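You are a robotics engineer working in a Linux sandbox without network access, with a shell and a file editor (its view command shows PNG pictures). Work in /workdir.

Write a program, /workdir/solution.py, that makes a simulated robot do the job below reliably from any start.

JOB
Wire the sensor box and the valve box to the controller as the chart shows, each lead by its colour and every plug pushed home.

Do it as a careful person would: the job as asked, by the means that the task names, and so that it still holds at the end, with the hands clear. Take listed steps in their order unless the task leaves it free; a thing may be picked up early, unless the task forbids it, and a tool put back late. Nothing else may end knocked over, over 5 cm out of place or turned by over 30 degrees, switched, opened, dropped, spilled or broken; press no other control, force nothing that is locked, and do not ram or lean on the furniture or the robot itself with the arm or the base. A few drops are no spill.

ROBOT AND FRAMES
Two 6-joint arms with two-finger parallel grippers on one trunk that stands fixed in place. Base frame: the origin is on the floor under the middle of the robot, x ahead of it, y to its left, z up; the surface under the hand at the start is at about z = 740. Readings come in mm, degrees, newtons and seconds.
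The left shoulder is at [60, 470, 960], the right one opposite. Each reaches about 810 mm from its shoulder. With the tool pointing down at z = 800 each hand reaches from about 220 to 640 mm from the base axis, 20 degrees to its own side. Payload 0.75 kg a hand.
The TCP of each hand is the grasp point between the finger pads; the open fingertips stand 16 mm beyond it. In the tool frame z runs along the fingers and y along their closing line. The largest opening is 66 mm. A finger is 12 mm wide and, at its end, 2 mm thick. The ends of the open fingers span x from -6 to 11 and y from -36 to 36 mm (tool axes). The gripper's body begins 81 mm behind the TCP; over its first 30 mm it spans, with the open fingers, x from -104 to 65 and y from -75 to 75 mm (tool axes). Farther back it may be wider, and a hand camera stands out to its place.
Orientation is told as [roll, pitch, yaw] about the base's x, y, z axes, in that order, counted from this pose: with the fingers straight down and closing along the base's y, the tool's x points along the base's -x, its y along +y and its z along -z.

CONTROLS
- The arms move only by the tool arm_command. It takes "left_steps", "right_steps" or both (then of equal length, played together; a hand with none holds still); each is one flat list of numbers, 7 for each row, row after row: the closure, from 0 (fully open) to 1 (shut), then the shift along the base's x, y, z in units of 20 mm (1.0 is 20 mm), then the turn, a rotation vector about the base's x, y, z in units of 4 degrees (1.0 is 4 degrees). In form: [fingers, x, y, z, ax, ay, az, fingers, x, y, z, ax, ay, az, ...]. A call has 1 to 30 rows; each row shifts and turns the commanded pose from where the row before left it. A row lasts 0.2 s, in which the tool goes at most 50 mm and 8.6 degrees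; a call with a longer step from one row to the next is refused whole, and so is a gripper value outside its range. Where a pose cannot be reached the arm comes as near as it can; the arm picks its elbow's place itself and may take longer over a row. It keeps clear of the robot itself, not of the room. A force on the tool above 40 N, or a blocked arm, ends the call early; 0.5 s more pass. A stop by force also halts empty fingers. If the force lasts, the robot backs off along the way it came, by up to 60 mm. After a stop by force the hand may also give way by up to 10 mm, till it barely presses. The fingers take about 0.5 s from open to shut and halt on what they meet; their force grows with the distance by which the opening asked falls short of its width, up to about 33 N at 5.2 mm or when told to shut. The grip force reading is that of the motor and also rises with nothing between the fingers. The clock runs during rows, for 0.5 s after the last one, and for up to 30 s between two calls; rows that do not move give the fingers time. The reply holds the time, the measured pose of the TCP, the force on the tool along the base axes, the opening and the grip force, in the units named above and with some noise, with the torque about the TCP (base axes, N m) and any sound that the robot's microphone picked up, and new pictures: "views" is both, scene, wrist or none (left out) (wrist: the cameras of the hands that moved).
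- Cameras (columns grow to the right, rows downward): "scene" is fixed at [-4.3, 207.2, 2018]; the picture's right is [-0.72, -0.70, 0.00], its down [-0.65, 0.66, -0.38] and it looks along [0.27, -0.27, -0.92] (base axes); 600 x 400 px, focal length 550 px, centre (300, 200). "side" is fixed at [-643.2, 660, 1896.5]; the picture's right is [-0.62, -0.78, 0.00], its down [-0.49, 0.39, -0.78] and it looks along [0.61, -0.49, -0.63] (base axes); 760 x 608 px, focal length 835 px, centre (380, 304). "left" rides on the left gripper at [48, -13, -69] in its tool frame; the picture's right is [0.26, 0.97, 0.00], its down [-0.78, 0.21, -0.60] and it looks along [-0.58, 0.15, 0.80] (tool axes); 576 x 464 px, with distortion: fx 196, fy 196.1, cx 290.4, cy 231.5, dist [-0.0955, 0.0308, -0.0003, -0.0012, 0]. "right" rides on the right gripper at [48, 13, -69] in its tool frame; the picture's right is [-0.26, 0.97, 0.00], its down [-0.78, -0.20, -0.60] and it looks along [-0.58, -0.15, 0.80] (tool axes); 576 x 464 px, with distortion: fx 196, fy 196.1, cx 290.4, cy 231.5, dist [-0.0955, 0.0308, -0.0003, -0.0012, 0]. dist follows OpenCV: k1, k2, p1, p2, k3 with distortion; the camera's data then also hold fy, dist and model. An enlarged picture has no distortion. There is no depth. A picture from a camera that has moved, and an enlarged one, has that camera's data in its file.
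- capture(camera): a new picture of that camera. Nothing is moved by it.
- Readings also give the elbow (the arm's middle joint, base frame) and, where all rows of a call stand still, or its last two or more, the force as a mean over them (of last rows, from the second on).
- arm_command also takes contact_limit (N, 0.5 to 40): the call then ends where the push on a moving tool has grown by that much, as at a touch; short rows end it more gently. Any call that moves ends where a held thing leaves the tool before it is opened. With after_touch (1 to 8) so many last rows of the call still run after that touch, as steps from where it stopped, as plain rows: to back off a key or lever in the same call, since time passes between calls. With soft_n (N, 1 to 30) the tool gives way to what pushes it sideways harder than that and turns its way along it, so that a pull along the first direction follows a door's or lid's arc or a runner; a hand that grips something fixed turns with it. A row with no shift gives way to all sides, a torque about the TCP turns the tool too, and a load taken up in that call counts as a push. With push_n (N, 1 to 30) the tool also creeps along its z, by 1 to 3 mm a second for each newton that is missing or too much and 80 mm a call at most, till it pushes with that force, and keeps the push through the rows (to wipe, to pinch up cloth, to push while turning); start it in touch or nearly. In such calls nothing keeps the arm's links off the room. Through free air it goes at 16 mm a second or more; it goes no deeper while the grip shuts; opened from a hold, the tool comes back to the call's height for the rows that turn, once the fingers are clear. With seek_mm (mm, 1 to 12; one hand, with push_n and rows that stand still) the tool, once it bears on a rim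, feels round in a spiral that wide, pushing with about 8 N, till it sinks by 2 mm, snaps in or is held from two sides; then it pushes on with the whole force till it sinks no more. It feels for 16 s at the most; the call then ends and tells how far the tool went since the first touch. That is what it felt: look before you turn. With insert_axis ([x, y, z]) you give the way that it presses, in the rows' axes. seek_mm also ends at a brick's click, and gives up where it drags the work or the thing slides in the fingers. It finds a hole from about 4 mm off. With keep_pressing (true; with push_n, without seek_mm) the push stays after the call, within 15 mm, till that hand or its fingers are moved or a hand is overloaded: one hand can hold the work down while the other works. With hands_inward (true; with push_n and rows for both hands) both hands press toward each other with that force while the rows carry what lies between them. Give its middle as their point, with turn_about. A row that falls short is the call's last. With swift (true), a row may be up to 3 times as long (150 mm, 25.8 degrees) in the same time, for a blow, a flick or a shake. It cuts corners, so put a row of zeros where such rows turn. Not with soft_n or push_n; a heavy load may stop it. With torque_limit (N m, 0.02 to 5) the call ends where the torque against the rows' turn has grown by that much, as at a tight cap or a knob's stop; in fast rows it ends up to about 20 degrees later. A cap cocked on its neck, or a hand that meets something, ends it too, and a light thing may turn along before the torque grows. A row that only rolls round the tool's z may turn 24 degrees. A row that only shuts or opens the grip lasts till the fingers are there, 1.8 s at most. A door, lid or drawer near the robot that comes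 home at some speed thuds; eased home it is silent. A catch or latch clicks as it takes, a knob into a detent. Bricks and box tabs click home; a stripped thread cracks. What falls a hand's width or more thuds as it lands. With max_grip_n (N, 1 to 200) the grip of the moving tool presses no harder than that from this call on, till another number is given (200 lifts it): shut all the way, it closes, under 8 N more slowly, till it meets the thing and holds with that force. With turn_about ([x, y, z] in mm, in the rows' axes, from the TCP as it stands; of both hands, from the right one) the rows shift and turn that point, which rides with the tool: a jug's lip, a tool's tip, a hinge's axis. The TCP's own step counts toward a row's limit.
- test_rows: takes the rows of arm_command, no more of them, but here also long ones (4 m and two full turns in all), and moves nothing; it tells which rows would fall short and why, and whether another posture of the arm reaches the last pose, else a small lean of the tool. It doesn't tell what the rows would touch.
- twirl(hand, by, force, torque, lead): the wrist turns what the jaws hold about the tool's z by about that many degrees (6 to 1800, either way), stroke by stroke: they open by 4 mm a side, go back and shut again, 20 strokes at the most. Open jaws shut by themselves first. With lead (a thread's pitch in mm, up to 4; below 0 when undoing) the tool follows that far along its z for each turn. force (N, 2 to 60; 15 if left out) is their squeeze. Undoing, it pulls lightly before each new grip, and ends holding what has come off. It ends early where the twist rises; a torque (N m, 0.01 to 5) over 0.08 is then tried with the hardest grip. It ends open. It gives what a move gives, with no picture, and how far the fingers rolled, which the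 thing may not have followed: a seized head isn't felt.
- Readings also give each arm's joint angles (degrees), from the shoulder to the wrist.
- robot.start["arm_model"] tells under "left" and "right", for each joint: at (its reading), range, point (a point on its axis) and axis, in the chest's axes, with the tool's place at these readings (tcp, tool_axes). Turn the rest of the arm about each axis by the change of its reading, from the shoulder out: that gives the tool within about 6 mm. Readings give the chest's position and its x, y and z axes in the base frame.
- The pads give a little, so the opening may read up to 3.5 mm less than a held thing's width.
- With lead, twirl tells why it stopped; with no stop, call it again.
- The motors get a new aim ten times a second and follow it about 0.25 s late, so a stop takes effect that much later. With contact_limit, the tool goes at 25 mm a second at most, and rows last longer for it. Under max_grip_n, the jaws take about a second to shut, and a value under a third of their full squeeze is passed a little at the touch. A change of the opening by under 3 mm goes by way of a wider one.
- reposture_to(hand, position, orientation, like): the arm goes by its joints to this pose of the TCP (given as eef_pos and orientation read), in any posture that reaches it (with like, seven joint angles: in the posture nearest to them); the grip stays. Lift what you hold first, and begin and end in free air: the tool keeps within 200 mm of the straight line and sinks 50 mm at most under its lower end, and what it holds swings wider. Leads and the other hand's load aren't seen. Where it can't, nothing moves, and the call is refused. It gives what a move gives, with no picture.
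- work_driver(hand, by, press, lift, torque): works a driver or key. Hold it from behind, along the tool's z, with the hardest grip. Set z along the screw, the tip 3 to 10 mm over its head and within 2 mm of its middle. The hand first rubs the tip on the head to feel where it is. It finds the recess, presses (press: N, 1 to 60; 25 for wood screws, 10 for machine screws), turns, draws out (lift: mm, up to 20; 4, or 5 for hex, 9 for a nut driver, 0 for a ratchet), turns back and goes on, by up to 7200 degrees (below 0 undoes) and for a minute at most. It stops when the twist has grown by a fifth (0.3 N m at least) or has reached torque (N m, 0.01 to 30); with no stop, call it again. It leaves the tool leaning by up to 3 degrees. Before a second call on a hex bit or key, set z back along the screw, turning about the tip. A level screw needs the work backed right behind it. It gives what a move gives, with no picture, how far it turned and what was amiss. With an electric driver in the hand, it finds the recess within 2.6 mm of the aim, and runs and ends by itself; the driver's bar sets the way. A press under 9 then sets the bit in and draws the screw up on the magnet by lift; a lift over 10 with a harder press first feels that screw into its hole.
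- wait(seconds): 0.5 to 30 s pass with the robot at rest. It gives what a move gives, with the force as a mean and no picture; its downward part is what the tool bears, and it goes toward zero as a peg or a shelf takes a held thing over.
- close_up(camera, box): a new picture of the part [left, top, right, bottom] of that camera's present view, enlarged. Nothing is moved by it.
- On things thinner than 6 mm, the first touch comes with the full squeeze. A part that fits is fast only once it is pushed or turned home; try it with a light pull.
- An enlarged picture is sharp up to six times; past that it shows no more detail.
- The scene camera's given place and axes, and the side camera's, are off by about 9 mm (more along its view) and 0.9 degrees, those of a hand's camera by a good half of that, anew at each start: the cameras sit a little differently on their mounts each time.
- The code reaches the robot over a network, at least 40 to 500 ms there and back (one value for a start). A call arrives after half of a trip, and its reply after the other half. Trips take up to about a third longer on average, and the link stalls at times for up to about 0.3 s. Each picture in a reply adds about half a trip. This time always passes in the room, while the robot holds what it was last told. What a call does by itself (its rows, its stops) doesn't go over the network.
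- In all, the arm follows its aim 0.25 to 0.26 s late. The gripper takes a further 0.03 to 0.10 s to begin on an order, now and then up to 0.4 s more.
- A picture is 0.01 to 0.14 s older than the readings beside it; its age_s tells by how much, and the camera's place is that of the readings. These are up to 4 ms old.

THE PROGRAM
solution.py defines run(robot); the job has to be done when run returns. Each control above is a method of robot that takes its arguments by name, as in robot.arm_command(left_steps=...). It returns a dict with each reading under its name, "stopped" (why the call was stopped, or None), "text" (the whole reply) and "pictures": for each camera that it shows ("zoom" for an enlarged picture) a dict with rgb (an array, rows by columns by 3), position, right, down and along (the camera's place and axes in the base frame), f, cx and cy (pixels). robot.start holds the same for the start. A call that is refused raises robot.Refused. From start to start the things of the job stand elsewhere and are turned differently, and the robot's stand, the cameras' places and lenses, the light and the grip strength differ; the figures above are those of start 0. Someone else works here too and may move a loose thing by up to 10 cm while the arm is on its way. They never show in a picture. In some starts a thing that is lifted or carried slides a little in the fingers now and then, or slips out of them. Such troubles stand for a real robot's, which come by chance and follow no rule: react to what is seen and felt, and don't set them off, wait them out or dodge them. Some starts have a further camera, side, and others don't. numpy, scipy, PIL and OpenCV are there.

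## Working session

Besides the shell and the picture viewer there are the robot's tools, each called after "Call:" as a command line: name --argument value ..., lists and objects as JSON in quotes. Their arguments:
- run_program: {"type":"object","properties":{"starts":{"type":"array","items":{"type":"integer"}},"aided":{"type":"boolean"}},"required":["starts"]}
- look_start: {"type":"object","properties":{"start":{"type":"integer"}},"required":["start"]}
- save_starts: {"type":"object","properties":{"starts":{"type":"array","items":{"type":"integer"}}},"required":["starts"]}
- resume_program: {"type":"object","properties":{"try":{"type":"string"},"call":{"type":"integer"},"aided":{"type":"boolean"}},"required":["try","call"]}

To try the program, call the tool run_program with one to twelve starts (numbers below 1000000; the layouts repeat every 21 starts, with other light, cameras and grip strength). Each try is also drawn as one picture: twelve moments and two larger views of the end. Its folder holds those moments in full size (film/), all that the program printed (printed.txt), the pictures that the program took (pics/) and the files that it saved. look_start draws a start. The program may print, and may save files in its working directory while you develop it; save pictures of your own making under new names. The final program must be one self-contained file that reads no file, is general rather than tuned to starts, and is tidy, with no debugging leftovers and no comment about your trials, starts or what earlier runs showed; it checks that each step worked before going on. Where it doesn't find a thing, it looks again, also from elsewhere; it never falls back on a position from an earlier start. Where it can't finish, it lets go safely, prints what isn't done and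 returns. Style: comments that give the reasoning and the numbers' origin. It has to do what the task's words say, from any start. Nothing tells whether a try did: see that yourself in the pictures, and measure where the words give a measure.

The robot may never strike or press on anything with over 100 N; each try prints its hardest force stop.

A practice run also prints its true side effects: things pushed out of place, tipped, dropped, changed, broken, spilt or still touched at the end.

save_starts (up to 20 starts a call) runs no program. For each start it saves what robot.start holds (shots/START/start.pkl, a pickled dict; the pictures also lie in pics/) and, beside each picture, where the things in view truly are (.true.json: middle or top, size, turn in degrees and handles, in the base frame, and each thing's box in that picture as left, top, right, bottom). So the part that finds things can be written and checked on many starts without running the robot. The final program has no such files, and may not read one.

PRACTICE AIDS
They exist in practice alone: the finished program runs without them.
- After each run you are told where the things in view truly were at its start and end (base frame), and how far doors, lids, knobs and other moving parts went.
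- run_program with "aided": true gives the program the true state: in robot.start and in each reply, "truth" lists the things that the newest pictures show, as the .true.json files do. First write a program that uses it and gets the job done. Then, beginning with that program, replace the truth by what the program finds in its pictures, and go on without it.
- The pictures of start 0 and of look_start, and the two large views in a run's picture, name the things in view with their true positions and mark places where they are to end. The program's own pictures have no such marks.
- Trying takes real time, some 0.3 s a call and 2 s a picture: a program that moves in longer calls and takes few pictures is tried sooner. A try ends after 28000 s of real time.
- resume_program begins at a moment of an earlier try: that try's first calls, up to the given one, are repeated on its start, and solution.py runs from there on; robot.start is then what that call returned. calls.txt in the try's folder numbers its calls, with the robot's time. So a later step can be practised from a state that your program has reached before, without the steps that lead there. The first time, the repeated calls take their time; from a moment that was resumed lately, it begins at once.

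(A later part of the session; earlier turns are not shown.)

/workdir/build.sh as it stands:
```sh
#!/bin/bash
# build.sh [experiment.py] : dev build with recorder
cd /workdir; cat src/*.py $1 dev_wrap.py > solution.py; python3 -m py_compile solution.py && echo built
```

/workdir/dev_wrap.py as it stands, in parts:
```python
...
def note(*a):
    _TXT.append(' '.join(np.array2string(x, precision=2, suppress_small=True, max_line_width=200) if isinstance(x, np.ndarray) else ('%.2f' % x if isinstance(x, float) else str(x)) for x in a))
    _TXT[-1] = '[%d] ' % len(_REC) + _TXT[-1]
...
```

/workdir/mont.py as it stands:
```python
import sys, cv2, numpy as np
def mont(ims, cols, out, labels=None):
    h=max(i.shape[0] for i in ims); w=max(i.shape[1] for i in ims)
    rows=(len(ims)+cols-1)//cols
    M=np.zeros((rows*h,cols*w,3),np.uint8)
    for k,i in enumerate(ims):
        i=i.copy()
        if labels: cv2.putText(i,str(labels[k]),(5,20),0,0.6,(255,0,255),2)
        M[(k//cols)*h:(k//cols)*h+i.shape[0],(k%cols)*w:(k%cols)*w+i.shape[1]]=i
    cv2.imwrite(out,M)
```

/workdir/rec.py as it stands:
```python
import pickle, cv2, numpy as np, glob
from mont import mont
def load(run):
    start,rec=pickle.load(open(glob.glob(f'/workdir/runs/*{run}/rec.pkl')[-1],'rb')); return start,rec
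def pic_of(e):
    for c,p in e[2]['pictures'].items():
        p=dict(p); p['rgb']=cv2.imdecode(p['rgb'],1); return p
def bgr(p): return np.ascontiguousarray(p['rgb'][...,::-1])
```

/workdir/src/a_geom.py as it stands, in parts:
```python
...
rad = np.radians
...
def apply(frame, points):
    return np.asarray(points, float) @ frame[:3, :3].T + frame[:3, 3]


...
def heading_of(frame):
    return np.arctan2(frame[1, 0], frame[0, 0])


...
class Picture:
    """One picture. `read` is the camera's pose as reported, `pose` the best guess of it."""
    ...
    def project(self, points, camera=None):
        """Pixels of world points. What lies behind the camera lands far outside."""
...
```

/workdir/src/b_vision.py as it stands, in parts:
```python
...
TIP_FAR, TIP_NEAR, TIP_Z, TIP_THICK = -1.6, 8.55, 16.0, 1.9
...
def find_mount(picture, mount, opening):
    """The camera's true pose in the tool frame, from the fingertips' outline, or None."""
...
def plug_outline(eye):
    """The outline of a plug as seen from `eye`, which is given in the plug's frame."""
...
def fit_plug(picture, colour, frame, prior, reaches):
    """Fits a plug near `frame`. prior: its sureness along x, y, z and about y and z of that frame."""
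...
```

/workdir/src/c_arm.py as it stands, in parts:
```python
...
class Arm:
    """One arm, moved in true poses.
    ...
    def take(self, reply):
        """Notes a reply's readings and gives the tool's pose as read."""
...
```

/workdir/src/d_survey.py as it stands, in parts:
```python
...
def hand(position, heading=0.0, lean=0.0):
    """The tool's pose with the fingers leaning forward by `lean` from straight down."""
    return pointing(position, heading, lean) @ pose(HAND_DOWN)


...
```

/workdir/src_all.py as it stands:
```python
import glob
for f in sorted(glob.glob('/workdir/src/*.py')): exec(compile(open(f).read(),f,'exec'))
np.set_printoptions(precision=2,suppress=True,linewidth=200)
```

```bash
cd /workdir; cut -c1-260 runs/008_start1/log.txt | grep -v stair; cat > sheet.py <<'EOF'
# sheet.py run first last [cols] [scale]: montage of the pictures of calls first..last (turned upright)
import sys
from rec import *
start,rec=load(sys.argv[1]); a,b=int(sys.argv[2]),int(sys.argv[3]); cols=int(sys.argv[4]) if len(sys.argv)>4 else 4; sc=float(sys.argv[5]) if len(sys.argv)>5 else .5
ims=[(i+1,bgr(pic_of(e))) for i,e in enumerate(rec) if a<=i+1<=b and e[2]['pictures']]
mont([cv2.resize(cv2.rotate(m,cv2.ROTATE_180),(int(576*sc),int(464*sc)),interpolation=cv2.INTER_AREA) for i,m in ims],cols,'/workdir/v/a.png',[i for i,m in ims])
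print(len(ims),ims[0][1].shape)
EOF
python3 sheet.py 008_start1 26 75 4 .6
```

```text
[7] sight left 11 [0, 1, 2, 3, 4, 5, 6, 7, 8, 9]
[7] adjust 2.93 62 1.14 [524.37  68.97 775.5    0.06  -0.07   0.39   0.     0.25  -0.08   0.  ] [ 0.01 -0.05  0.1  -3.89  2.51 -3.98  0.    0.    0.    0.    0.    0.  ]
[10] sight left 9 [0, 1, 2, 3, 4, 5, 6, 7]
[10] adjust 3.35 94 1.53 [522.21  55.37 775.52   0.02  -0.13   0.3    0.01   0.38  -0.15   0.  ] [-0.02  0.38 -0.13 -5.35  1.31 -4.11  0.    0.    0.    0.    0.    0.  ]
[13] sight left 9 [0, 1, 2, 3, 4, 5]
[13] adjust 5.86 118 1.38 [522.7   54.32 773.59   0.03  -0.6    0.03   0.01   0.44  -0.54  -0.  ] [-0.    0.78 -0.68 -4.85  1.38 -4.36  0.    0.    0.    0.    0.    0.  ]
[21] sight right 10 [2, 3, 4, 5, 6, 7, 8, 9]
[21] adjust 7.38 150 1.38 [512.54  43.3  773.63   0.    -0.53   0.04   0.01   0.07  -0.04   0.  ] [ 1.38  0.78 -0.69 -4.83  1.38 -4.39 -0.79  0.78  0.05  1.11  1.07  0.37]
[24] sight right 10 [1, 2, 3, 5, 6, 7, 9]
[24] adjust 8.35 178 1.39 [510.63  41.34 773.83   0.    -0.24  -0.03   0.01   0.1   -0.31   0.  ] [ 1.63  0.76 -0.68 -4.85  1.39 -4.38 -0.84 -0.05 -0.02  2.64  1.22 -1.15]
[27] sight right 12 [4, 5, 6, 7, 8, 9]
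[27] adjust 9.58 202 1.39 [511.15  41.67 774.24  -0.    -0.31  -0.03   0.01   0.14  -0.26   0.  ] [ 1.57  0.73 -0.7  -4.85  1.41 -4.45 -0.9   0.02 -0.37  2.96  1.35 -1.55]
[32] found [(array([423.25993426, 257.93153554, 745.81739283]), np.float64(27.685531502672152), np.float64(-0.05214367146554584), np.float64(1.0), 17, 22, array([0.14349928, 0.03017534, 0.20085686, 0.00753055, 0.0016956 ]))] truth [426.57 257.27 746.  ] 27.00
[34] above [-0.7  -0.31  8.81] [-1.9  1.4  1.4]
[35] down [ 0.4  -0.02  0.65] [-0.7  1.9  1.5]
[37] grip 10.90 [ 0.53 -0.53  0.5 ] [-1.6  1.9  1.8]
[38] [([429.0, 257.0, 746.0], -63.0, 91), ([456.0, 204.0, 746.0], -63.0, 90)]
[40] [([430.0, 257.0, 783.0], -63.0, 91), ([456.0, 204.0, 746.0], -63.0, 90)] expect [426.83 258.11 781.96] 10.90
[44] correct [-0.59  0.04 -0.02] [0.62 0.   0.   0.   0.   0.   0.   0.   0.   0.  ]
[45] [([446.0, 289.0, 775.0], -90.0, 91), ([456.0, 208.0, 746.0], -85.0, 90)] expect [442.46 290.92 774.64] socket [510.7  291.64 774.24]
[49] correct [ 0.55 -0.01 -0.24] [0.62 0.12 0.   0.   0.   0.   0.   0.   0.   0.  ]
[50] [([471.0, 290.0, 774.0], -89.0, 91), ([456.0, 208.0, 746.0], -87.0, 90)] expect [467.76 291.69 772.39] socket [510.7  291.64 774.24]
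[53] correct [-0.96 -0.33  0.19] [0.46 0.42 0.   0.   0.   0.   0.   0.   0.   0.  ]
[54] [([482.0, 291.0, 775.0], -90.0, 91), ([456.0, 208.0, 746.0], -88.0, 90)] expect [478.45 292.45 774.04] socket [510.7  291.64 774.24]
[58] tip [-3.3   0.24  0.74]
[59] tip [-0.23 -2.1   3.19] [-3.3  0.9  0.4] 10.80
[60] tip [-0.1  -2.18  3.47] [-6.1  2.6  0.1] 10.80
[61] tip [ 0.12 -2.39  3.2 ] [-10.3   1.6   2.6] 10.80
[62] [([487.0, 287.0, 778.0], -89.0, 91), ([456.0, 208.0, 746.0], -89.0, 90)]
[63] tip [ 0.26 -2.75  2.25] [-13.1   3.8   3.9] 10.80
[64] tip [ 0.54 -3.23  0.22] [-17.1   4.6   5.8] 10.80
[65] tip [ 1.1  -3.56 -3.35] [-18.2   5.4   4.9] 10.90
[66] [([487.0, 286.0, 773.0], -89.0, 99), ([456.0, 208.0, 746.0], -89.0, 90)]
[67] tip [ 1.49 -3.56 -4.64] [-20.2   4.3   4. ] 10.90
[68] tip [ 2.29 -3.47 -6.5 ] [-20.9   4.4   3.4] 10.90
[69] tip [ 3.28 -3.8  -8.99] [-19.9   4.3   2.2] 10.90
[70] [([488.0, 286.0, 769.0], -89.0, 109), ([456.0, 208.0, 746.0], -89.0, 90)]
[71] tip [  4.34  -3.32 -10.81] [-19.5   5.4  -0.7] 10.90
[72] tip [  6.1   -3.57 -13.72] [-22.2   5.4  -0.5] 10.90
[73] tip [  7.    -3.27 -15.01] [-22.5   5.3  -1.5] 10.90
[74] [([491.0, 287.0, 763.0], -89.0, 121), ([456.0, 208.0, 746.0], -89.0, 90)]
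[78] [([486.0, 289.0, 746.0], -88.0, 90), ([456.0, 208.0, 746.0], -89.0, 90)]
[83] found [(array([ 449.44344082, -233.42499379,  748.76214576]), np.float64(2.730248996134237), np.float64(-0.054964882734510986), np.float64(1.0), 17, 22, array([0.13915342, 0.02680503, 0.20965124, 0.00814387, 0.00161283]))] truth [ 453.4  -235.11  746.  ] 
[85] above [-1.06  0.28  8.04] [-1.8 -1.6  1.6]
[86] down [2.22 0.23 0.63] [-0.8 -0.9  2.9]
[88] grip 10.90 [2.41 0.23 0.43] [-2.2 -2.5  2.9]
[89] [([452.0, -176.0, 746.0], -86.0, 90), ([455.0, -235.0, 746.0], -87.0, 91)]
[91] [([452.0, -176.0, 746.0], -86.0, 90), ([455.0, -234.0, 784.0], -87.0, 90)] expect [ 451.   -231.89  786.57] 10.90
[93] correct [-0.22  0.09 -2.52] [0.   0.   0.   0.   0.   0.   0.   0.   0.   0.58]
[94] [([452.0, -176.0, 746.0], -87.0, 90), ([448.0, -211.0, 772.0], -90.0, 91)] expect [ 443.25 -209.34  772.24] socket [ 511.18 -208.59  774.24]
[97] correct [ 0.42 -0.38 -0.4 ] [0.   0.   0.   0.   0.   0.   0.   0.   0.   0.62]
[98] [([451.0, -175.0, 746.0], -91.0, 90), ([472.0, -211.0, 774.0], -90.0, 91)] expect [ 467.99 -209.43  773.57] socket [ 511.18 -208.59  774.24]
[100] correct [-0.25 -0.12  0.11] [0.   0.   0.   0.   0.   0.   0.   0.   0.33 0.42]
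[101] [([451.0, -175.0, 746.0], -92.0, 90), ([483.0, -211.0, 774.0], -90.0, 91)] expect [ 478.78 -209.25  773.91] socket [ 511.18 -208.59  774.24]
[102] tip [-3.98 -0.6  -0.04]
[103] tip [-1.96  1.86  0.05] [-3.2 -2.2  1. ] 10.80
[104] tip [ 0.04  1.44 -0.44] [-8.  -3.5  3.7] 10.80
[105] tip [ 0.17  1.32 -0.6 ] [-11.   -6.5   5.5] 10.80
[106] [([451.0, -175.0, 746.0], -93.0, 90), ([487.0, -209.0, 775.0], -90.0, 90)]
[107] tip [ 0.59  1.2  -3.  ] [-12.7  -6.8   5.9] 10.90
[108] tip [ 0.94  1.43 -4.66] [-13.7  -6.8   5.3] 10.90
[109] tip [ 1.71  1.44 -7.11] [-15.3  -5.7   4.1] 10.90
[110] [([451.0, -175.0, 746.0], -93.0, 90), ([488.0, -209.0, 769.0], -90.0, 102)]
[111] tip [ 3.01  1.31 -9.52] [-15.3  -6.3   3.4] 10.90
[112] tip [  5.64   0.08 -10.87] [-15.7  -7.1   2.8] 10.90
[113] tip [  6.74  -0.05 -12.08] [-17.3  -7.2   2.4] 10.90
[114] [([452.0, -175.0, 746.0], -93.0, 90), ([492.0, -210.0, 765.0], -90.0, 114)]
[115] tip [  8.04   0.04 -13.79] [-18.3  -8.4   3.4] 10.90
[116] tip [  8.94   0.08 -15.19] [-20.2  -9.1   2.5] 10.90
[117] tip [  9.74  -0.07 -16.09] [-22.2  -9.7   3.5] 10.90
[118] [([452.0, -175.0, 746.0], -93.0, 90), ([494.0, -210.0, 761.0], -90.0, 123)]
[122] [([452.0, -175.0, 746.0], -93.0, 90), ([486.0, -207.0, 746.0], -85.0, 90)]
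[178] real 349.21 cpu 9.03 pics 45
16 (461, 576, 3)
```

View /workdir/v/a.png

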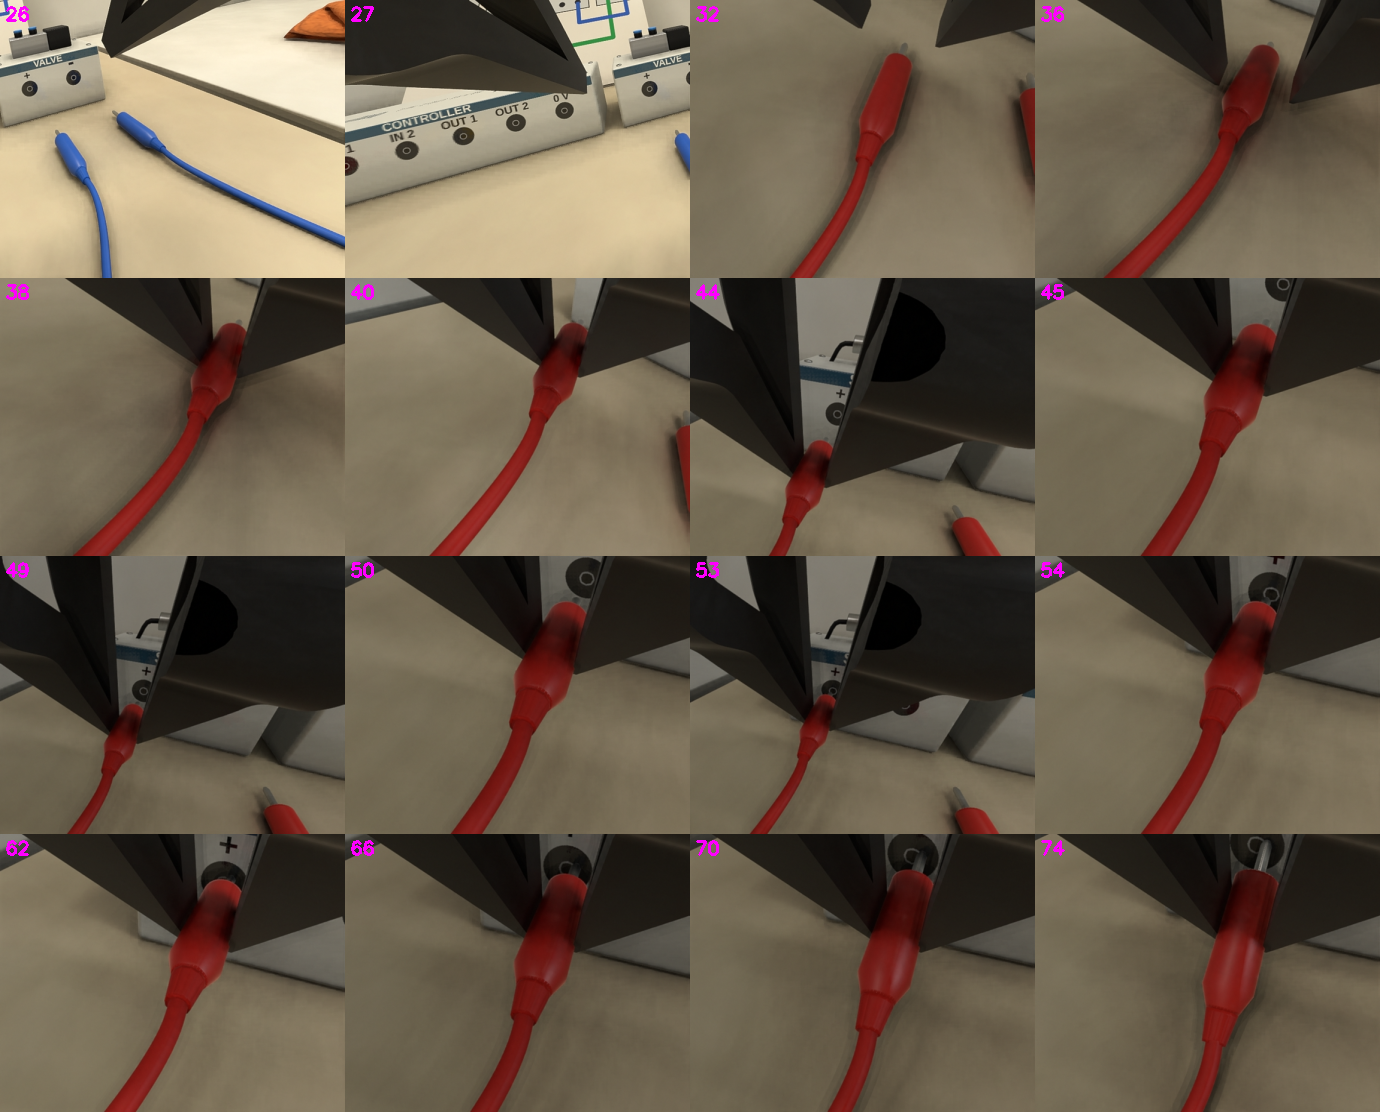

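```bash
cd /workdir && grep stair runs/008_start1/log.txt | cut -c1-150; grep 'adjust' runs/008_start3/log.txt | tail -1;  grep 'tip' runs/008_start3/log.txt | cut -c1-100
```

```text
[125] stair [ 1.25  6.25 -0.06] [ 0.01 -0.32 -0.42] [ 0.47  1.01 -1.65  0.06  0.96  0.34]
[126] stair [ 2.05  5.95 -0.06] [ 0.01 -0.32 -0.52] [ 0.37  1.06 -1.75  0.1   0.99  0.29]
[127] stair [ 1.95  6.15 -0.16] [ 0.01 -0.32 -0.52] [ 0.4   1.09 -1.78  0.1   1.01  0.31]
[128] stair [ 2.15  5.95 -0.56] [ 0.01 -0.32 -0.62] [ 0.38  1.15 -1.79  0.06  1.03  0.43]
[129] stair [ 2.05  6.15 -0.66] [ 0.01 -0.32 -0.62] [ 0.4   1.18 -1.82  0.06  1.04  0.45]
[130] stair [ 2.05  6.35 -0.76] [ 0.01 -0.22 -0.52] [ 0.37  1.19 -1.87  0.25  0.99  0.18]
[131] stair [ 2.05  6.65 -0.76] [-0.07 -0.23 -0.58] [ 0.42  1.27 -2.02  0.3   1.16  0.15]
[132] stair [ 1.85  6.75 -0.36] [-0.07 -0.23 -0.58] [ 0.44  1.23 -2.03  0.35  1.21  0.1 ]
[133] stair [ 2.55  6.45 -0.06] [ 0.01 -0.22 -0.62] [ 0.33  1.2  -2.05  0.39  1.14  0.04]
[134] stair [ 2.55  6.65 -0.16] [ 0.01 -0.22 -0.62] [ 0.35  1.23 -2.09  0.4   1.15  0.04]
[135] stair [ 1.75  6.05 -0.76] [-0.07 -0.23 -0.38] [ 0.37  1.13 -1.76  0.2   0.94  0.09]
[136] stair [ 1.65  6.35 -0.56] [-0.07 -0.23 -0.48] [ 0.42  1.16 -1.87  0.26  1.07  0.12]
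[137] stair [ 1.65  6.85 -0.36] [ 0.01 -0.22 -0.52] [ 0.44  1.19 -1.96  0.32  1.09  0.14]
[138] stair [1.05 6.25 0.24] [ 0.09 -0.22 -0.46] [ 0.44  0.95 -1.68  0.28  0.96  0.2 ]
[139] stair [1.05 6.45 0.14] [ 0.09 -0.22 -0.46] [ 0.45  0.99 -1.72  0.28  0.98  0.2 ]
[140] stair [0.95 6.65 0.04] [ 0.09 -0.22 -0.46] [ 0.48  1.02 -1.75  0.28  0.99  0.22]
[141] stair [1.15 6.45 0.54] [ 0.17 -0.22 -0.5 ] [ 0.43  0.94 -1.72  0.32  0.96  0.2 ]
[142] stair [1.15 6.65 0.44] [ 0.09 -0.22 -0.56] [ 0.47  1.02 -1.85  0.36  1.11  0.19]
[143] stair [1.15 6.55 0.34] [ 0.17 -0.22 -0.5 ] [ 0.44  0.97 -1.74  0.31  0.95  0.23]
[144] stair [ 1.05  6.45 -0.16] [ 0.09 -0.22 -0.56] [ 0.47  1.05 -1.77  0.26  1.03  0.31]
[145] stair [ 0.85  6.05 -0.46] [ 0.09 -0.22 -0.56] [ 0.46  1.02 -1.63  0.18  0.96  0.42]
[146] stair [ 0.85  5.95 -0.46] [ 0.09 -0.22 -0.56] [ 0.46  1.   -1.61  0.17  0.95  0.42]
[147] stair [ 0.85  5.75 -0.86] [ 0.09 -0.22 -0.56] [ 0.44  1.02 -1.55  0.1   0.89  0.5 ]
[148] stair [ 1.05  5.75 -0.86] [ 0.17 -0.22 -0.6 ] [ 0.41  1.02 -1.55  0.11  0.83  0.55]
[149] stair [ 1.05  5.65 -1.26] [ 0.17 -0.22 -0.6 ] [ 0.4   1.05 -1.51  0.05  0.79  0.63]
[150] stair [ 0.85  5.45 -1.76] [ 0.08 -0.12 -0.66] [ 0.41  1.11 -1.55  0.18  0.88  0.54]
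[151] stair [ 1.05  5.45 -0.56] [ 0.17 -0.22 -0.6 ] [ 0.39  0.95 -1.49  0.12  0.83  0.52]
[152] stair [ 0.85  5.15 -1.16] [ 0.08 -0.12 -0.66] [ 0.39  1.   -1.5   0.24  0.9   0.45]
[153] stair [ 0.85  4.95 -1.06] [ 0.08 -0.12 -0.56] [ 0.36  0.94 -1.41  0.22  0.8   0.38]
[154] stair [ 0.85  4.85 -0.86] [ 0.08 -0.12 -0.66] [ 0.37  0.93 -1.44  0.25  0.9   0.42]
[155] stair [ 0.85  4.75 -1.26] [ 0.08 -0.12 -0.66] [ 0.36  0.96 -1.41  0.2   0.85  0.49]
[156] stair [ 1.05  4.25 -2.16] [-0.08 -0.13 -0.58] [ 0.32  1.05 -1.35  0.08  0.81  0.46]
[157] stair [ 1.05  4.25 -2.46] [-0.08 -0.13 -0.58] [ 0.32  1.08 -1.34  0.04  0.78  0.51]
[158] stair [ 1.15  4.05 -2.76] [-0.08 -0.03 -0.68] [ 0.28  1.12 -1.4   0.21  0.83  0.42]
[159] stair [ 1.45  4.05 -1.96] [ 0.   -0.12 -0.72] [ 0.27  1.04 -1.39  0.12  0.83  0.53]
[160] stair [ 1.45  3.95 -2.36] [ 0.   -0.12 -0.72] [ 0.26  1.07 -1.35  0.06  0.78  0.6 ]
[161] stair [ 1.45  3.95 -2.26] [ 0.   -0.12 -0.66] [ 0.25  1.05 -1.33  0.06  0.74  0.54]
[162] stair [ 1.45  3.85 -2.16] [ 0.   -0.12 -0.6 ] [ 0.24  1.01 -1.28  0.05  0.69  0.49]
[163] stair [ 1.55  3.85 -2.06] [ 0.   -0.12 -0.54] [ 0.22  0.99 -1.27  0.06  0.64  0.42]
[164] stair [ 1.55  3.75 -2.06] [ 0.   -0.12 -0.48] [ 0.2   0.96 -1.21  0.04  0.58  0.39]
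[165] stair [ 1.55  3.75 -1.96] [ 0.   -0.12 -0.42] [ 0.19  0.93 -1.19  0.04  0.54  0.33]
[166] stair [ 1.45  3.55 -2.06] [-0.   -0.02 -0.46] [ 0.16  0.92 -1.19  0.21  0.56  0.21]
[167] stair [ 1.15  3.45 -1.96] [-0.   -0.02 -0.4 ] [ 0.18  0.86 -1.1   0.18  0.51  0.21]
[168] stair [ 0.85  2.75 -2.06] [-0.08  0.07 -0.6 ] [ 0.19  0.83 -1.08  0.34  0.71  0.19]
[169] stair [ 0.95  2.75 -1.96] [-0.08  0.07 -0.54] [ 0.17  0.81 -1.07  0.35  0.66  0.12]
[170] stair [ 1.05  2.85 -1.86] [-0.08  0.07 -0.48] [ 0.15  0.81 -1.08  0.37  0.63  0.04]
[171] stair [ 1.05  2.85 -1.76] [-0.01  0.08 -0.36] [ 0.12  0.74 -0.98  0.34  0.45  0.  ]
[172] stair [ 1.05  2.85 -1.76] [-0.01  0.08 -0.3 ] [ 0.11  0.72 -0.95  0.33  0.4  -0.04]
[173] stair [ 0.75  2.25 -1.96] [-0.09  0.17 -0.5 ] [ 0.12  0.72 -0.96  0.49  0.59 -0.04]
[174] stair [ 0.85  2.35 -1.76] [-0.09  0.17 -0.44] [ 0.1   0.71 -0.97  0.52  0.57 -0.14]
[175] stair [ 0.85  2.35 -1.66] [-0.01  0.18 -0.32] [ 0.07  0.64 -0.87  0.48  0.39 -0.17]
[176] stair [ 2.25  1.15 -0.86] [-0.31 -0.24 -0.71] [ 0.08  0.71 -0.99 -0.1   0.91  0.36]
[177] stair [ 1.85  1.25 -0.96] [-0.15 -0.13 -0.72] [ 0.07  0.65 -0.91  0.04  0.78  0.38]
[178] stair [ 1.95  1.45 -0.86] [-0.15 -0.13 -0.66] [ 0.06  0.66 -0.95  0.07  0.76  0.29]
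[25] adjust 9.85 214 1.37 [514.39  92.06 771.88   0.    -0.17  -0.53   0.01   0.15   0.28  -0.01] [-0.5   0.27  0.36  0.3  -0.11  2.29 -0.11  0.17  0.31  1.18 -0.98  2.09]
[53] tip [-3.85 -0.47  0.31]
[54] tip [-0.97 -0.78  2.3 ] [-4.   0.   0.2] 10.80
[55] tip [-0.92 -0.58  2.64] [-7.1  0.9 -0.7] 10.80
[56] tip [-0.56 -0.58  2.39] [-13.    2.6   3.7] 10.80
[58] tip [-0.35 -0.88  1.67] [-17.3   2.8   6.6] 10.80
[59] tip [ 0.22 -0.99 -1.59] [-18.2   3.6   4.2] 10.80
[60] tip [ 0.72 -1.18 -4.4 ] [-19.3   2.3   4. ] 10.80
[62] tip [ 1.31 -0.99 -6.51] [-20.4   3.8   2.8] 10.80
[63] tip [ 2.12 -1.22 -8.41] [-21.7   3.3   2.6] 10.80
[64] tip [  3.41  -0.98 -10.73] [-22.5   3.8   0. ] 10.80
[66] tip [  4.54  -1.08 -12.78] [-22.    3.8  -0.9] 10.80
[67] tip [  5.56  -1.08 -14.34] [-24.5   3.1  -1.3] 10.80
[68] tip [  6.98  -0.93 -16.31] [-25.    4.3  -0.9] 10.80
[101] tip [-3.41 -0.73  0.11]
[102] tip [-3.4  -0.74  0.22] [-0.4 -0.1 -0.5] 10.80
[103] tip [-1.86  1.51  2.34] [-1.6 -2.2 -0.4] 10.80
[104] tip [-1.05  2.52  3.44] [-5.2 -3.1  1.1] 10.80
[106] tip [-0.98  3.04  2.53] [-8.1 -5.5  2.7] 10.80
[107] tip [-0.67  3.89  1.15] [-12.3  -6.3   3.8] 10.80
[108] tip [-0.94  4.95 -1.6 ] [-12.5  -5.2   2.8] 10.80
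[110] tip [-0.97  6.36 -2.29] [-15.1  -6.8   3.6] 10.80
[111] tip [-0.85  7.45 -3.81] [-17.7  -8.1   4.6] 10.80
[112] tip [-0.7   8.72 -5.11] [-19.5  -8.1   5.1] 10.80
[114] tip [-0.56 10.54 -6.78] [-23.3  -8.3   5.4] 10.80
[115] tip [-0.54 11.81 -8.68] [-23.   -9.3   5.3] 10.80
[116] tip [ -0.41  13.49 -10.14] [-26.8  -9.6   5.8] 10.80
```

```bash
cd /workdir && sed -n '55,60p;100,104p' runs/008_start1/calls.txt | cut -c1-150; cat > exp4.py <<'EOF'

def run(robot):
    def show(r):
        note(r['time_s'],r['left_eef_pos'],r['left_orientation'],r['left_wrist_force'],r['left_gripper_width'],r['stopped'],[l for l in r['text'].split('\n') if not l.startswith(('left','right','chest','time'))])
    def pic():
        robot.close_up(camera='left',box=[150,130,400,331]); note([(t['centre'],t['yaw'],t['tilt']) for t in robot.truth if t['name']=='red lab plug'])
    show(robot.start)
    show(robot.arm_command(left_steps=[1,0,0,0,0,0,0]*3,push_n=14,seek_mm=5,insert_axis=[1,0,0])); pic()
    show(robot.arm_command(left_steps=[1,0,0,0,0,0,0]*10,push_n=22,insert_axis=[1,0,0])); pic()
    show(robot.arm_command(left_steps=[.65,0,0,0,0,0,0]*4)); pic()
    show(robot.arm_command(left_steps=[.65,-.3,0,.7,0,0,0]*3)); pic()
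    show(robot.arm_command(left_steps=[0,-.7,0,.3,0,0,0]*3)); pic()
EOF
./build.sh exp4.py
```

```text
55 110.7 s arm_command
56 113.0 s arm_command
57 115.3 s arm_command
58 117.6 s arm_command
59 119.2 s arm_command
60 120.9 s arm_command
100 185.7 s close_up
101 186.1 s close_up
102 188.5 s arm_command
103 190.2 s arm_command
104 191.8 s arm_command
built
```

Call:
resume_program --try "008_start1" --call 58 --aided true

```text
start 1: the program ran to its end; ended at 135 s after 10 calls; force stops 0; side effects: none; picture: runs/009_start1/film.png
truly, at the start (base frame, mm): red lab lead middle [349.0, 183.0, 743.0]; red lab plug middle [428.0, 258.0, 746.0], turned -63.0 degrees; red lab plug middle [456.0, 204.0, 746.0], turned -63.0 degrees; yellow lab lead middle [317.0, 67.0, 743.0]; yellow lab plug middle [402.0, 134.0, 746.0], turned -67.0 degrees; yellow lab plug middle [425.0, 79.0, 746.0], turned -67.0 degrees; green lab lead middle [275.0, -2.0, 744.0]; green lab plug middle [382.0, 12.0, 746.0], turned -99.0 degrees; green lab plug middle [375.0, -49.0, 746.0], turned -97.0 degrees; blue lab lead middle [350.0, -212.0, 743.0]; blue lab plug middle [452.0, -176.0, 746.0], turned -86.0 degrees; blue lab plug middle [455.0, -235.0, 746.0], turned -86.0 degrees
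truly, at the end (base frame, mm): red lab lead middle [376.0, 262.0, 750.0]; red lab plug middle [500.0, 290.0, 775.0], turned -90.0 degrees; red lab plug middle [456.0, 208.0, 746.0], turned -93.0 degrees; yellow lab lead middle [317.0, 67.0, 743.0]; yellow lab plug middle [402.0, 134.0, 746.0], turned -67.0 degrees; yellow lab plug middle [425.0, 79.0, 746.0], turned -67.0 degrees; green lab lead middle [275.0, -2.0, 744.0]; green lab plug middle [382.0, 12.0, 746.0], turned -99.0 degrees; green lab plug middle [375.0, -49.0, 746.0], turned -97.0 degrees; blue lab lead middle [350.0, -212.0, 743.0]; blue lab plug middle [452.0, -176.0, 746.0], turned -86.0 degrees; blue lab plug middle [455.0, -235.0, 746.0], turned -86.0 degrees; orange t-shirt middle [439.0, -623.0, 764.0], its own corners (two of the hem, then the upper outer ends) [[371.0, -634.0, 741.0], [396.0, -632.0, 742.0], [472.0, -669.0, 741.0], [364.0, -514.0, 741.0]], the middle of its top edge [485.0, -574.0, 742.0], 21% lying open; pressure gauge middle [370.0, 655.0, 765.0], turned -90.0 degrees; wiring chart middle [753.0, 12.0, 873.0], turned -93.0 degrees
```

```bash
cd /workdir && cut -c1-420 runs/009_start1/log.txt; python3 sheet.py 009_start1 0 20 3 .7
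```

```text
[0] 117.60 [477.0, 297.5, 789.5] [-6.0, -24.0, 11.9] [-0.9, 1.1, -1.3] 11.00 None []
[1] STOPPED stopped in row 3 (left hand): it sank and bears again, or is held from two sides; the commanded pose is now the measured one
[1] 126.60 [496.4, 296.3, 790.9] [-5.9, -20.8, 11.0] [-1.2, 1.4, 5.4] 11.00 stopped in row 3 (left hand): it sank and bears again, or is held from two sides; the commanded pose is now the measured one ['the left tool went since the first touch: [14.7, 2.5, -1.6]', 'heard: snap', 'stopped in row 3 (left hand): it sank and bears again, or is held from two sides; the commanded pose is now the measured one']
[2] [([500.0, 290.0, 777.0], -90.0, 89), ([456.0, 208.0, 746.0], -93.0, 90)]
[3] 129.50 [498.6, 295.2, 787.1] [-4.6, -18.5, 10.6] [-25.9, 7.0, 13.3] 11.10 None []
[4] [([500.0, 290.0, 774.0], -89.0, 95), ([456.0, 208.0, 746.0], -93.0, 90)]
[5] 131.50 [505.4, 293.6, 788.6] [-5.3, -19.8, 10.4] [-14.7, 3.5, 8.8] 23.60 None []
[6] [([500.0, 290.0, 775.0], -90.0, 91), ([456.0, 208.0, 746.0], -93.0, 90)]
[7] 133.20 [499.0, 297.7, 826.9] [-5.8, -20.6, 11.4] [2.1, -1.2, -2.2] 22.90 None []
[8] [([500.0, 290.0, 775.0], -90.0, 91), ([456.0, 208.0, 746.0], -93.0, 90)]
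[9] 134.70 [461.6, 296.8, 849.5] [-5.6, -20.6, 10.9] [2.9, -1.4, -0.8] 65.70 None []
[10] [([500.0, 290.0, 775.0], -90.0, 91), ([456.0, 208.0, 746.0], -93.0, 90)]
[10] real 24.65 cpu 0.24 pics 5
5 (461, 576, 3)
```

View /workdir/v/a.png

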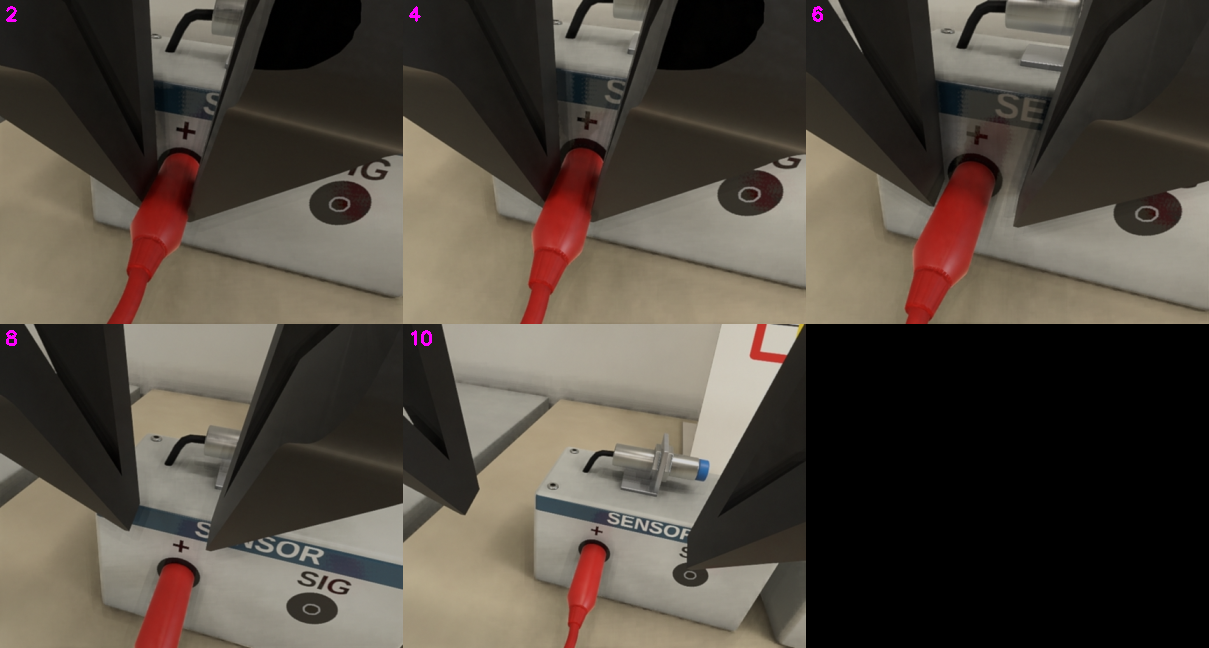

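```bash
cd /workdir
cat > exp4.py <<'EOF'

def run(robot):
    def show(r):
        note(r['time_s'],r['left_eef_pos'],r['left_orientation'],r['left_wrist_force'],r['left_gripper_width'],[l for l in r['text'].split('\n') if not l.startswith(('left','right','chest','time'))])
        return r
    def pic():
        robot.close_up(camera='left',box=[150,130,400,331]); note([(t['centre'],t['yaw'],t['tilt']) for t in robot.truth if t['name']=='red lab plug'])
    r=show(robot.arm_command(left_steps=[1,0,0,0,0,0,0]*3,push_n=8,seek_mm=5,insert_axis=[1,0,0])); pic()
    note({k:v for k,v in r.items() if not k.startswith(('left','right','chest','text','truth'))})
    r=show(robot.arm_command(left_steps=[1,0,0,0,0,0,0]*3,push_n=14,seek_mm=2,insert_axis=[1,0,0])); pic()
    for k in range(10):
        show(robot.arm_command(left_steps=[1,-.1,0,0,0,0,0]*2))
        if k%2: pic()
EOF
./build.sh exp4.py
cat > t13.py <<'EOF'
exec(open('src_all.py').read())
from rec import *
start,rec=load('008_start1')
class R: pass
r=R(); r.start=start
for side,col,idx in (('left','red',(38,40,45,50,54,62,66,70,74)),('right','blue',(89,91,94,98,101,106,110,114,118))):
    a=Arm(r,side)
    for e in rec:
        if e[0]=='arm_command' and side+'_steps' in e[1]: a.take(e[2])
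        if e[0]=='close_up' and e[1]['camera']==side:
            m=find_mount(Picture(pic_of(e)),a.told_mount,a.opening)
            if m is not None: break
    lean=rad(25); low=16*np.cos(lean)+TIP_NEAR*np.sin(lean)
    held=np.linalg.inv(hand([-2.0,0,low-6+0.5],0,lean))
    ims=[]
    for i in idx:
        pic=Picture(pic_of(rec[i-1])); pic.pose=m
        p=fit_plug(pic,col,held,[6,0.3,4,rad(15),rad(1.0)],(14,8,5,3,2))
        d=np.linalg.inv(held)@p.frame
        print(i,d[:3,3],'pitch',np.degrees(np.arcsin(d[2,0])).round(1),'yaw',np.degrees(heading_of(d)).round(1),'tip',apply(d,[29.6,0,0]),p.sides.round(2),p.front,p.back,np.sqrt(np.diag(p.covariance)))
        im=bgr(pic_of(rec[i-1])); o=plug_outline(apply(np.linalg.inv(p.frame),pic.eye))
        for u in pic.project(apply(p.frame,o.points)): cv2.circle(im,tuple(int(round(v)) for v in u),1,(0,255,0),-1)
        ims.append(cv2.rotate(im,cv2.ROTATE_180)[:330,150:480])
    mont(ims,5,f'v/{side}.png')
cv2.imwrite('v/a.png',np.vstack([cv2.imread('v/left.png'),cv2.imread('v/right.png')]))
EOF
python3 t13.py
```

```text
built
38 [-0.38 -0.16 -0.35] pitch -1.2 yaw -0.3 tip [29.21 -0.32 -0.97] 0.29 13 24 [0.15 0.04 0.13 0.   0.  ]
40 [ 0.22 -0.05 -0.84] pitch -0.3 yaw -0.5 tip [29.81 -0.32 -0.99] 0.33 13 22 [0.16 0.04 0.14 0.01 0.  ]
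45 [-0.1  -0.1  -0.57] pitch -0.6 yaw -0.0 tip [29.5  -0.12 -0.87] 0.29 13 23 [0.12 0.03 0.1  0.   0.  ]
50 [-0.14 -0.12 -0.54] pitch -0.6 yaw 0.1 tip [29.46 -0.09 -0.84] 0.29 13 24 [0.11 0.03 0.1  0.   0.  ]
54 [-0.19 -0.14 -0.47] pitch -0.6 yaw 0.1 tip [29.4  -0.1  -0.76] 0.29 13 24 [0.11 0.03 0.1  0.   0.  ]
62 [-0.19 -0.14 -0.46] pitch -0.5 yaw 0.2 tip [29.41 -0.05 -0.74] 0.29 12 24 [0.11 0.03 0.1  0.   0.  ]
66 [-0.73 -0.11 -0.05] pitch 8.2 yaw 1.1 tip [28.56  0.44  4.19] 0.33 13 22 [0.11 0.03 0.1  0.   0.  ]
70 [-1.64 -0.1   0.14] pitch 18.4 yaw 1.2 tip [26.43  0.47  9.5 ] 0.33 15 20 [0.1  0.03 0.09 0.01 0.  ]
74 [-2.93 -0.09 -0.34] pitch 30.2 yaw 1.5 tip [22.66  0.59 14.53] 0.46 17 20 [0.07 0.02 0.07 0.01 0.  ]
89 [-2.49  0.26 -0.66] pitch -1.4 yaw -0.3 tip [27.1   0.13 -1.38] 0.38 13 15 [0.16 0.05 0.15 0.01 0.  ]
91 [-2.13  0.14 -1.03] pitch -0.7 yaw -0.3 tip [27.47  0.   -1.42] 0.33 13 13 [0.18 0.05 0.17 0.01 0.  ]
94 [-2.23  0.17 -0.96] pitch -0.9 yaw -0.4 tip [27.37 -0.01 -1.4 ] 0.38 13 13 [0.14 0.04 0.13 0.   0.  ]
98 [-2.32  0.18 -0.87] pitch -1.0 yaw -0.6 tip [27.28 -0.11 -1.38] 0.38 13 13 [0.13 0.04 0.13 0.   0.  ]
101 [-2.31  0.18 -0.88] pitch -1.0 yaw -0.6 tip [27.29 -0.14 -1.38] 0.33 13 13 [0.14 0.04 0.14 0.01 0.  ]
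106 [-2.34  0.19 -0.84] pitch -0.9 yaw -0.8 tip [27.25 -0.2  -1.32] 0.29 13 12 [0.14 0.04 0.13 0.   0.  ]
110 [ 1.14 -0.46 -1.71] pitch 3.2 yaw -3.6 tip [30.63 -2.31 -0.05] 0.29 12 2 [0.34 0.05 0.16 0.01 0.  ]
114 [-3.37  0.16 -0.79] pitch 23.0 yaw -1.4 tip [23.86 -0.52 10.8 ] 0.29 15 18 [0.09 0.03 0.1  0.01 0.  ]
118 [ 3.9   0.11 -1.93] pitch -1.1 yaw -1.5 tip [33.48 -0.68 -2.5 ] 0.12 6 1 [0.79 0.1  0.3  0.02 0.01]
```

Call:
resume_program --try "008_start1" --call 58 --aided true

```text
start 1: the program ran to its end; ended at 147 s after 19 calls; force stops 0; side effects: wr red lead a is still touched; picture: runs/010_start1/film.png
truly, at the start (base frame, mm): red lab lead middle [349.0, 183.0, 743.0]; red lab plug middle [428.0, 258.0, 746.0], turned -63.0 degrees; red lab plug middle [456.0, 204.0, 746.0], turned -63.0 degrees; yellow lab lead middle [317.0, 67.0, 743.0]; yellow lab plug middle [402.0, 134.0, 746.0], turned -67.0 degrees; yellow lab plug middle [425.0, 79.0, 746.0], turned -67.0 degrees; green lab lead middle [275.0, -2.0, 744.0]; green lab plug middle [382.0, 12.0, 746.0], turned -99.0 degrees; green lab plug middle [375.0, -49.0, 746.0], turned -97.0 degrees; blue lab lead middle [350.0, -212.0, 743.0]; blue lab plug middle [452.0, -176.0, 746.0], turned -86.0 degrees; blue lab plug middle [455.0, -235.0, 746.0], turned -86.0 degrees
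truly, at the end (base frame, mm): red lab lead middle [356.0, 261.0, 751.0]; red lab plug middle [462.0, 292.0, 774.0], turned -90.0 degrees; red lab plug middle [457.0, 209.0, 746.0], turned -97.0 degrees; yellow lab lead middle [317.0, 67.0, 743.0]; yellow lab plug middle [402.0, 134.0, 746.0], turned -67.0 degrees; yellow lab plug middle [425.0, 79.0, 746.0], turned -67.0 degrees; green lab lead middle [275.0, -2.0, 744.0]; green lab plug middle [382.0, 12.0, 746.0], turned -99.0 degrees; green lab plug middle [375.0, -49.0, 746.0], turned -97.0 degrees; blue lab lead middle [350.0, -212.0, 743.0]; blue lab plug middle [452.0, -176.0, 746.0], turned -86.0 degrees; blue lab plug middle [455.0, -235.0, 746.0], turned -86.0 degrees; orange t-shirt middle [439.0, -623.0, 764.0], its own corners (two of the hem, then the upper outer ends) [[371.0, -634.0, 741.0], [396.0, -632.0, 742.0], [472.0, -669.0, 741.0], [364.0, -514.0, 741.0]], the middle of its top edge [485.0, -574.0, 742.0], 21% lying open; wiring chart middle [753.0, 12.0, 873.0], turned -93.0 degrees
```

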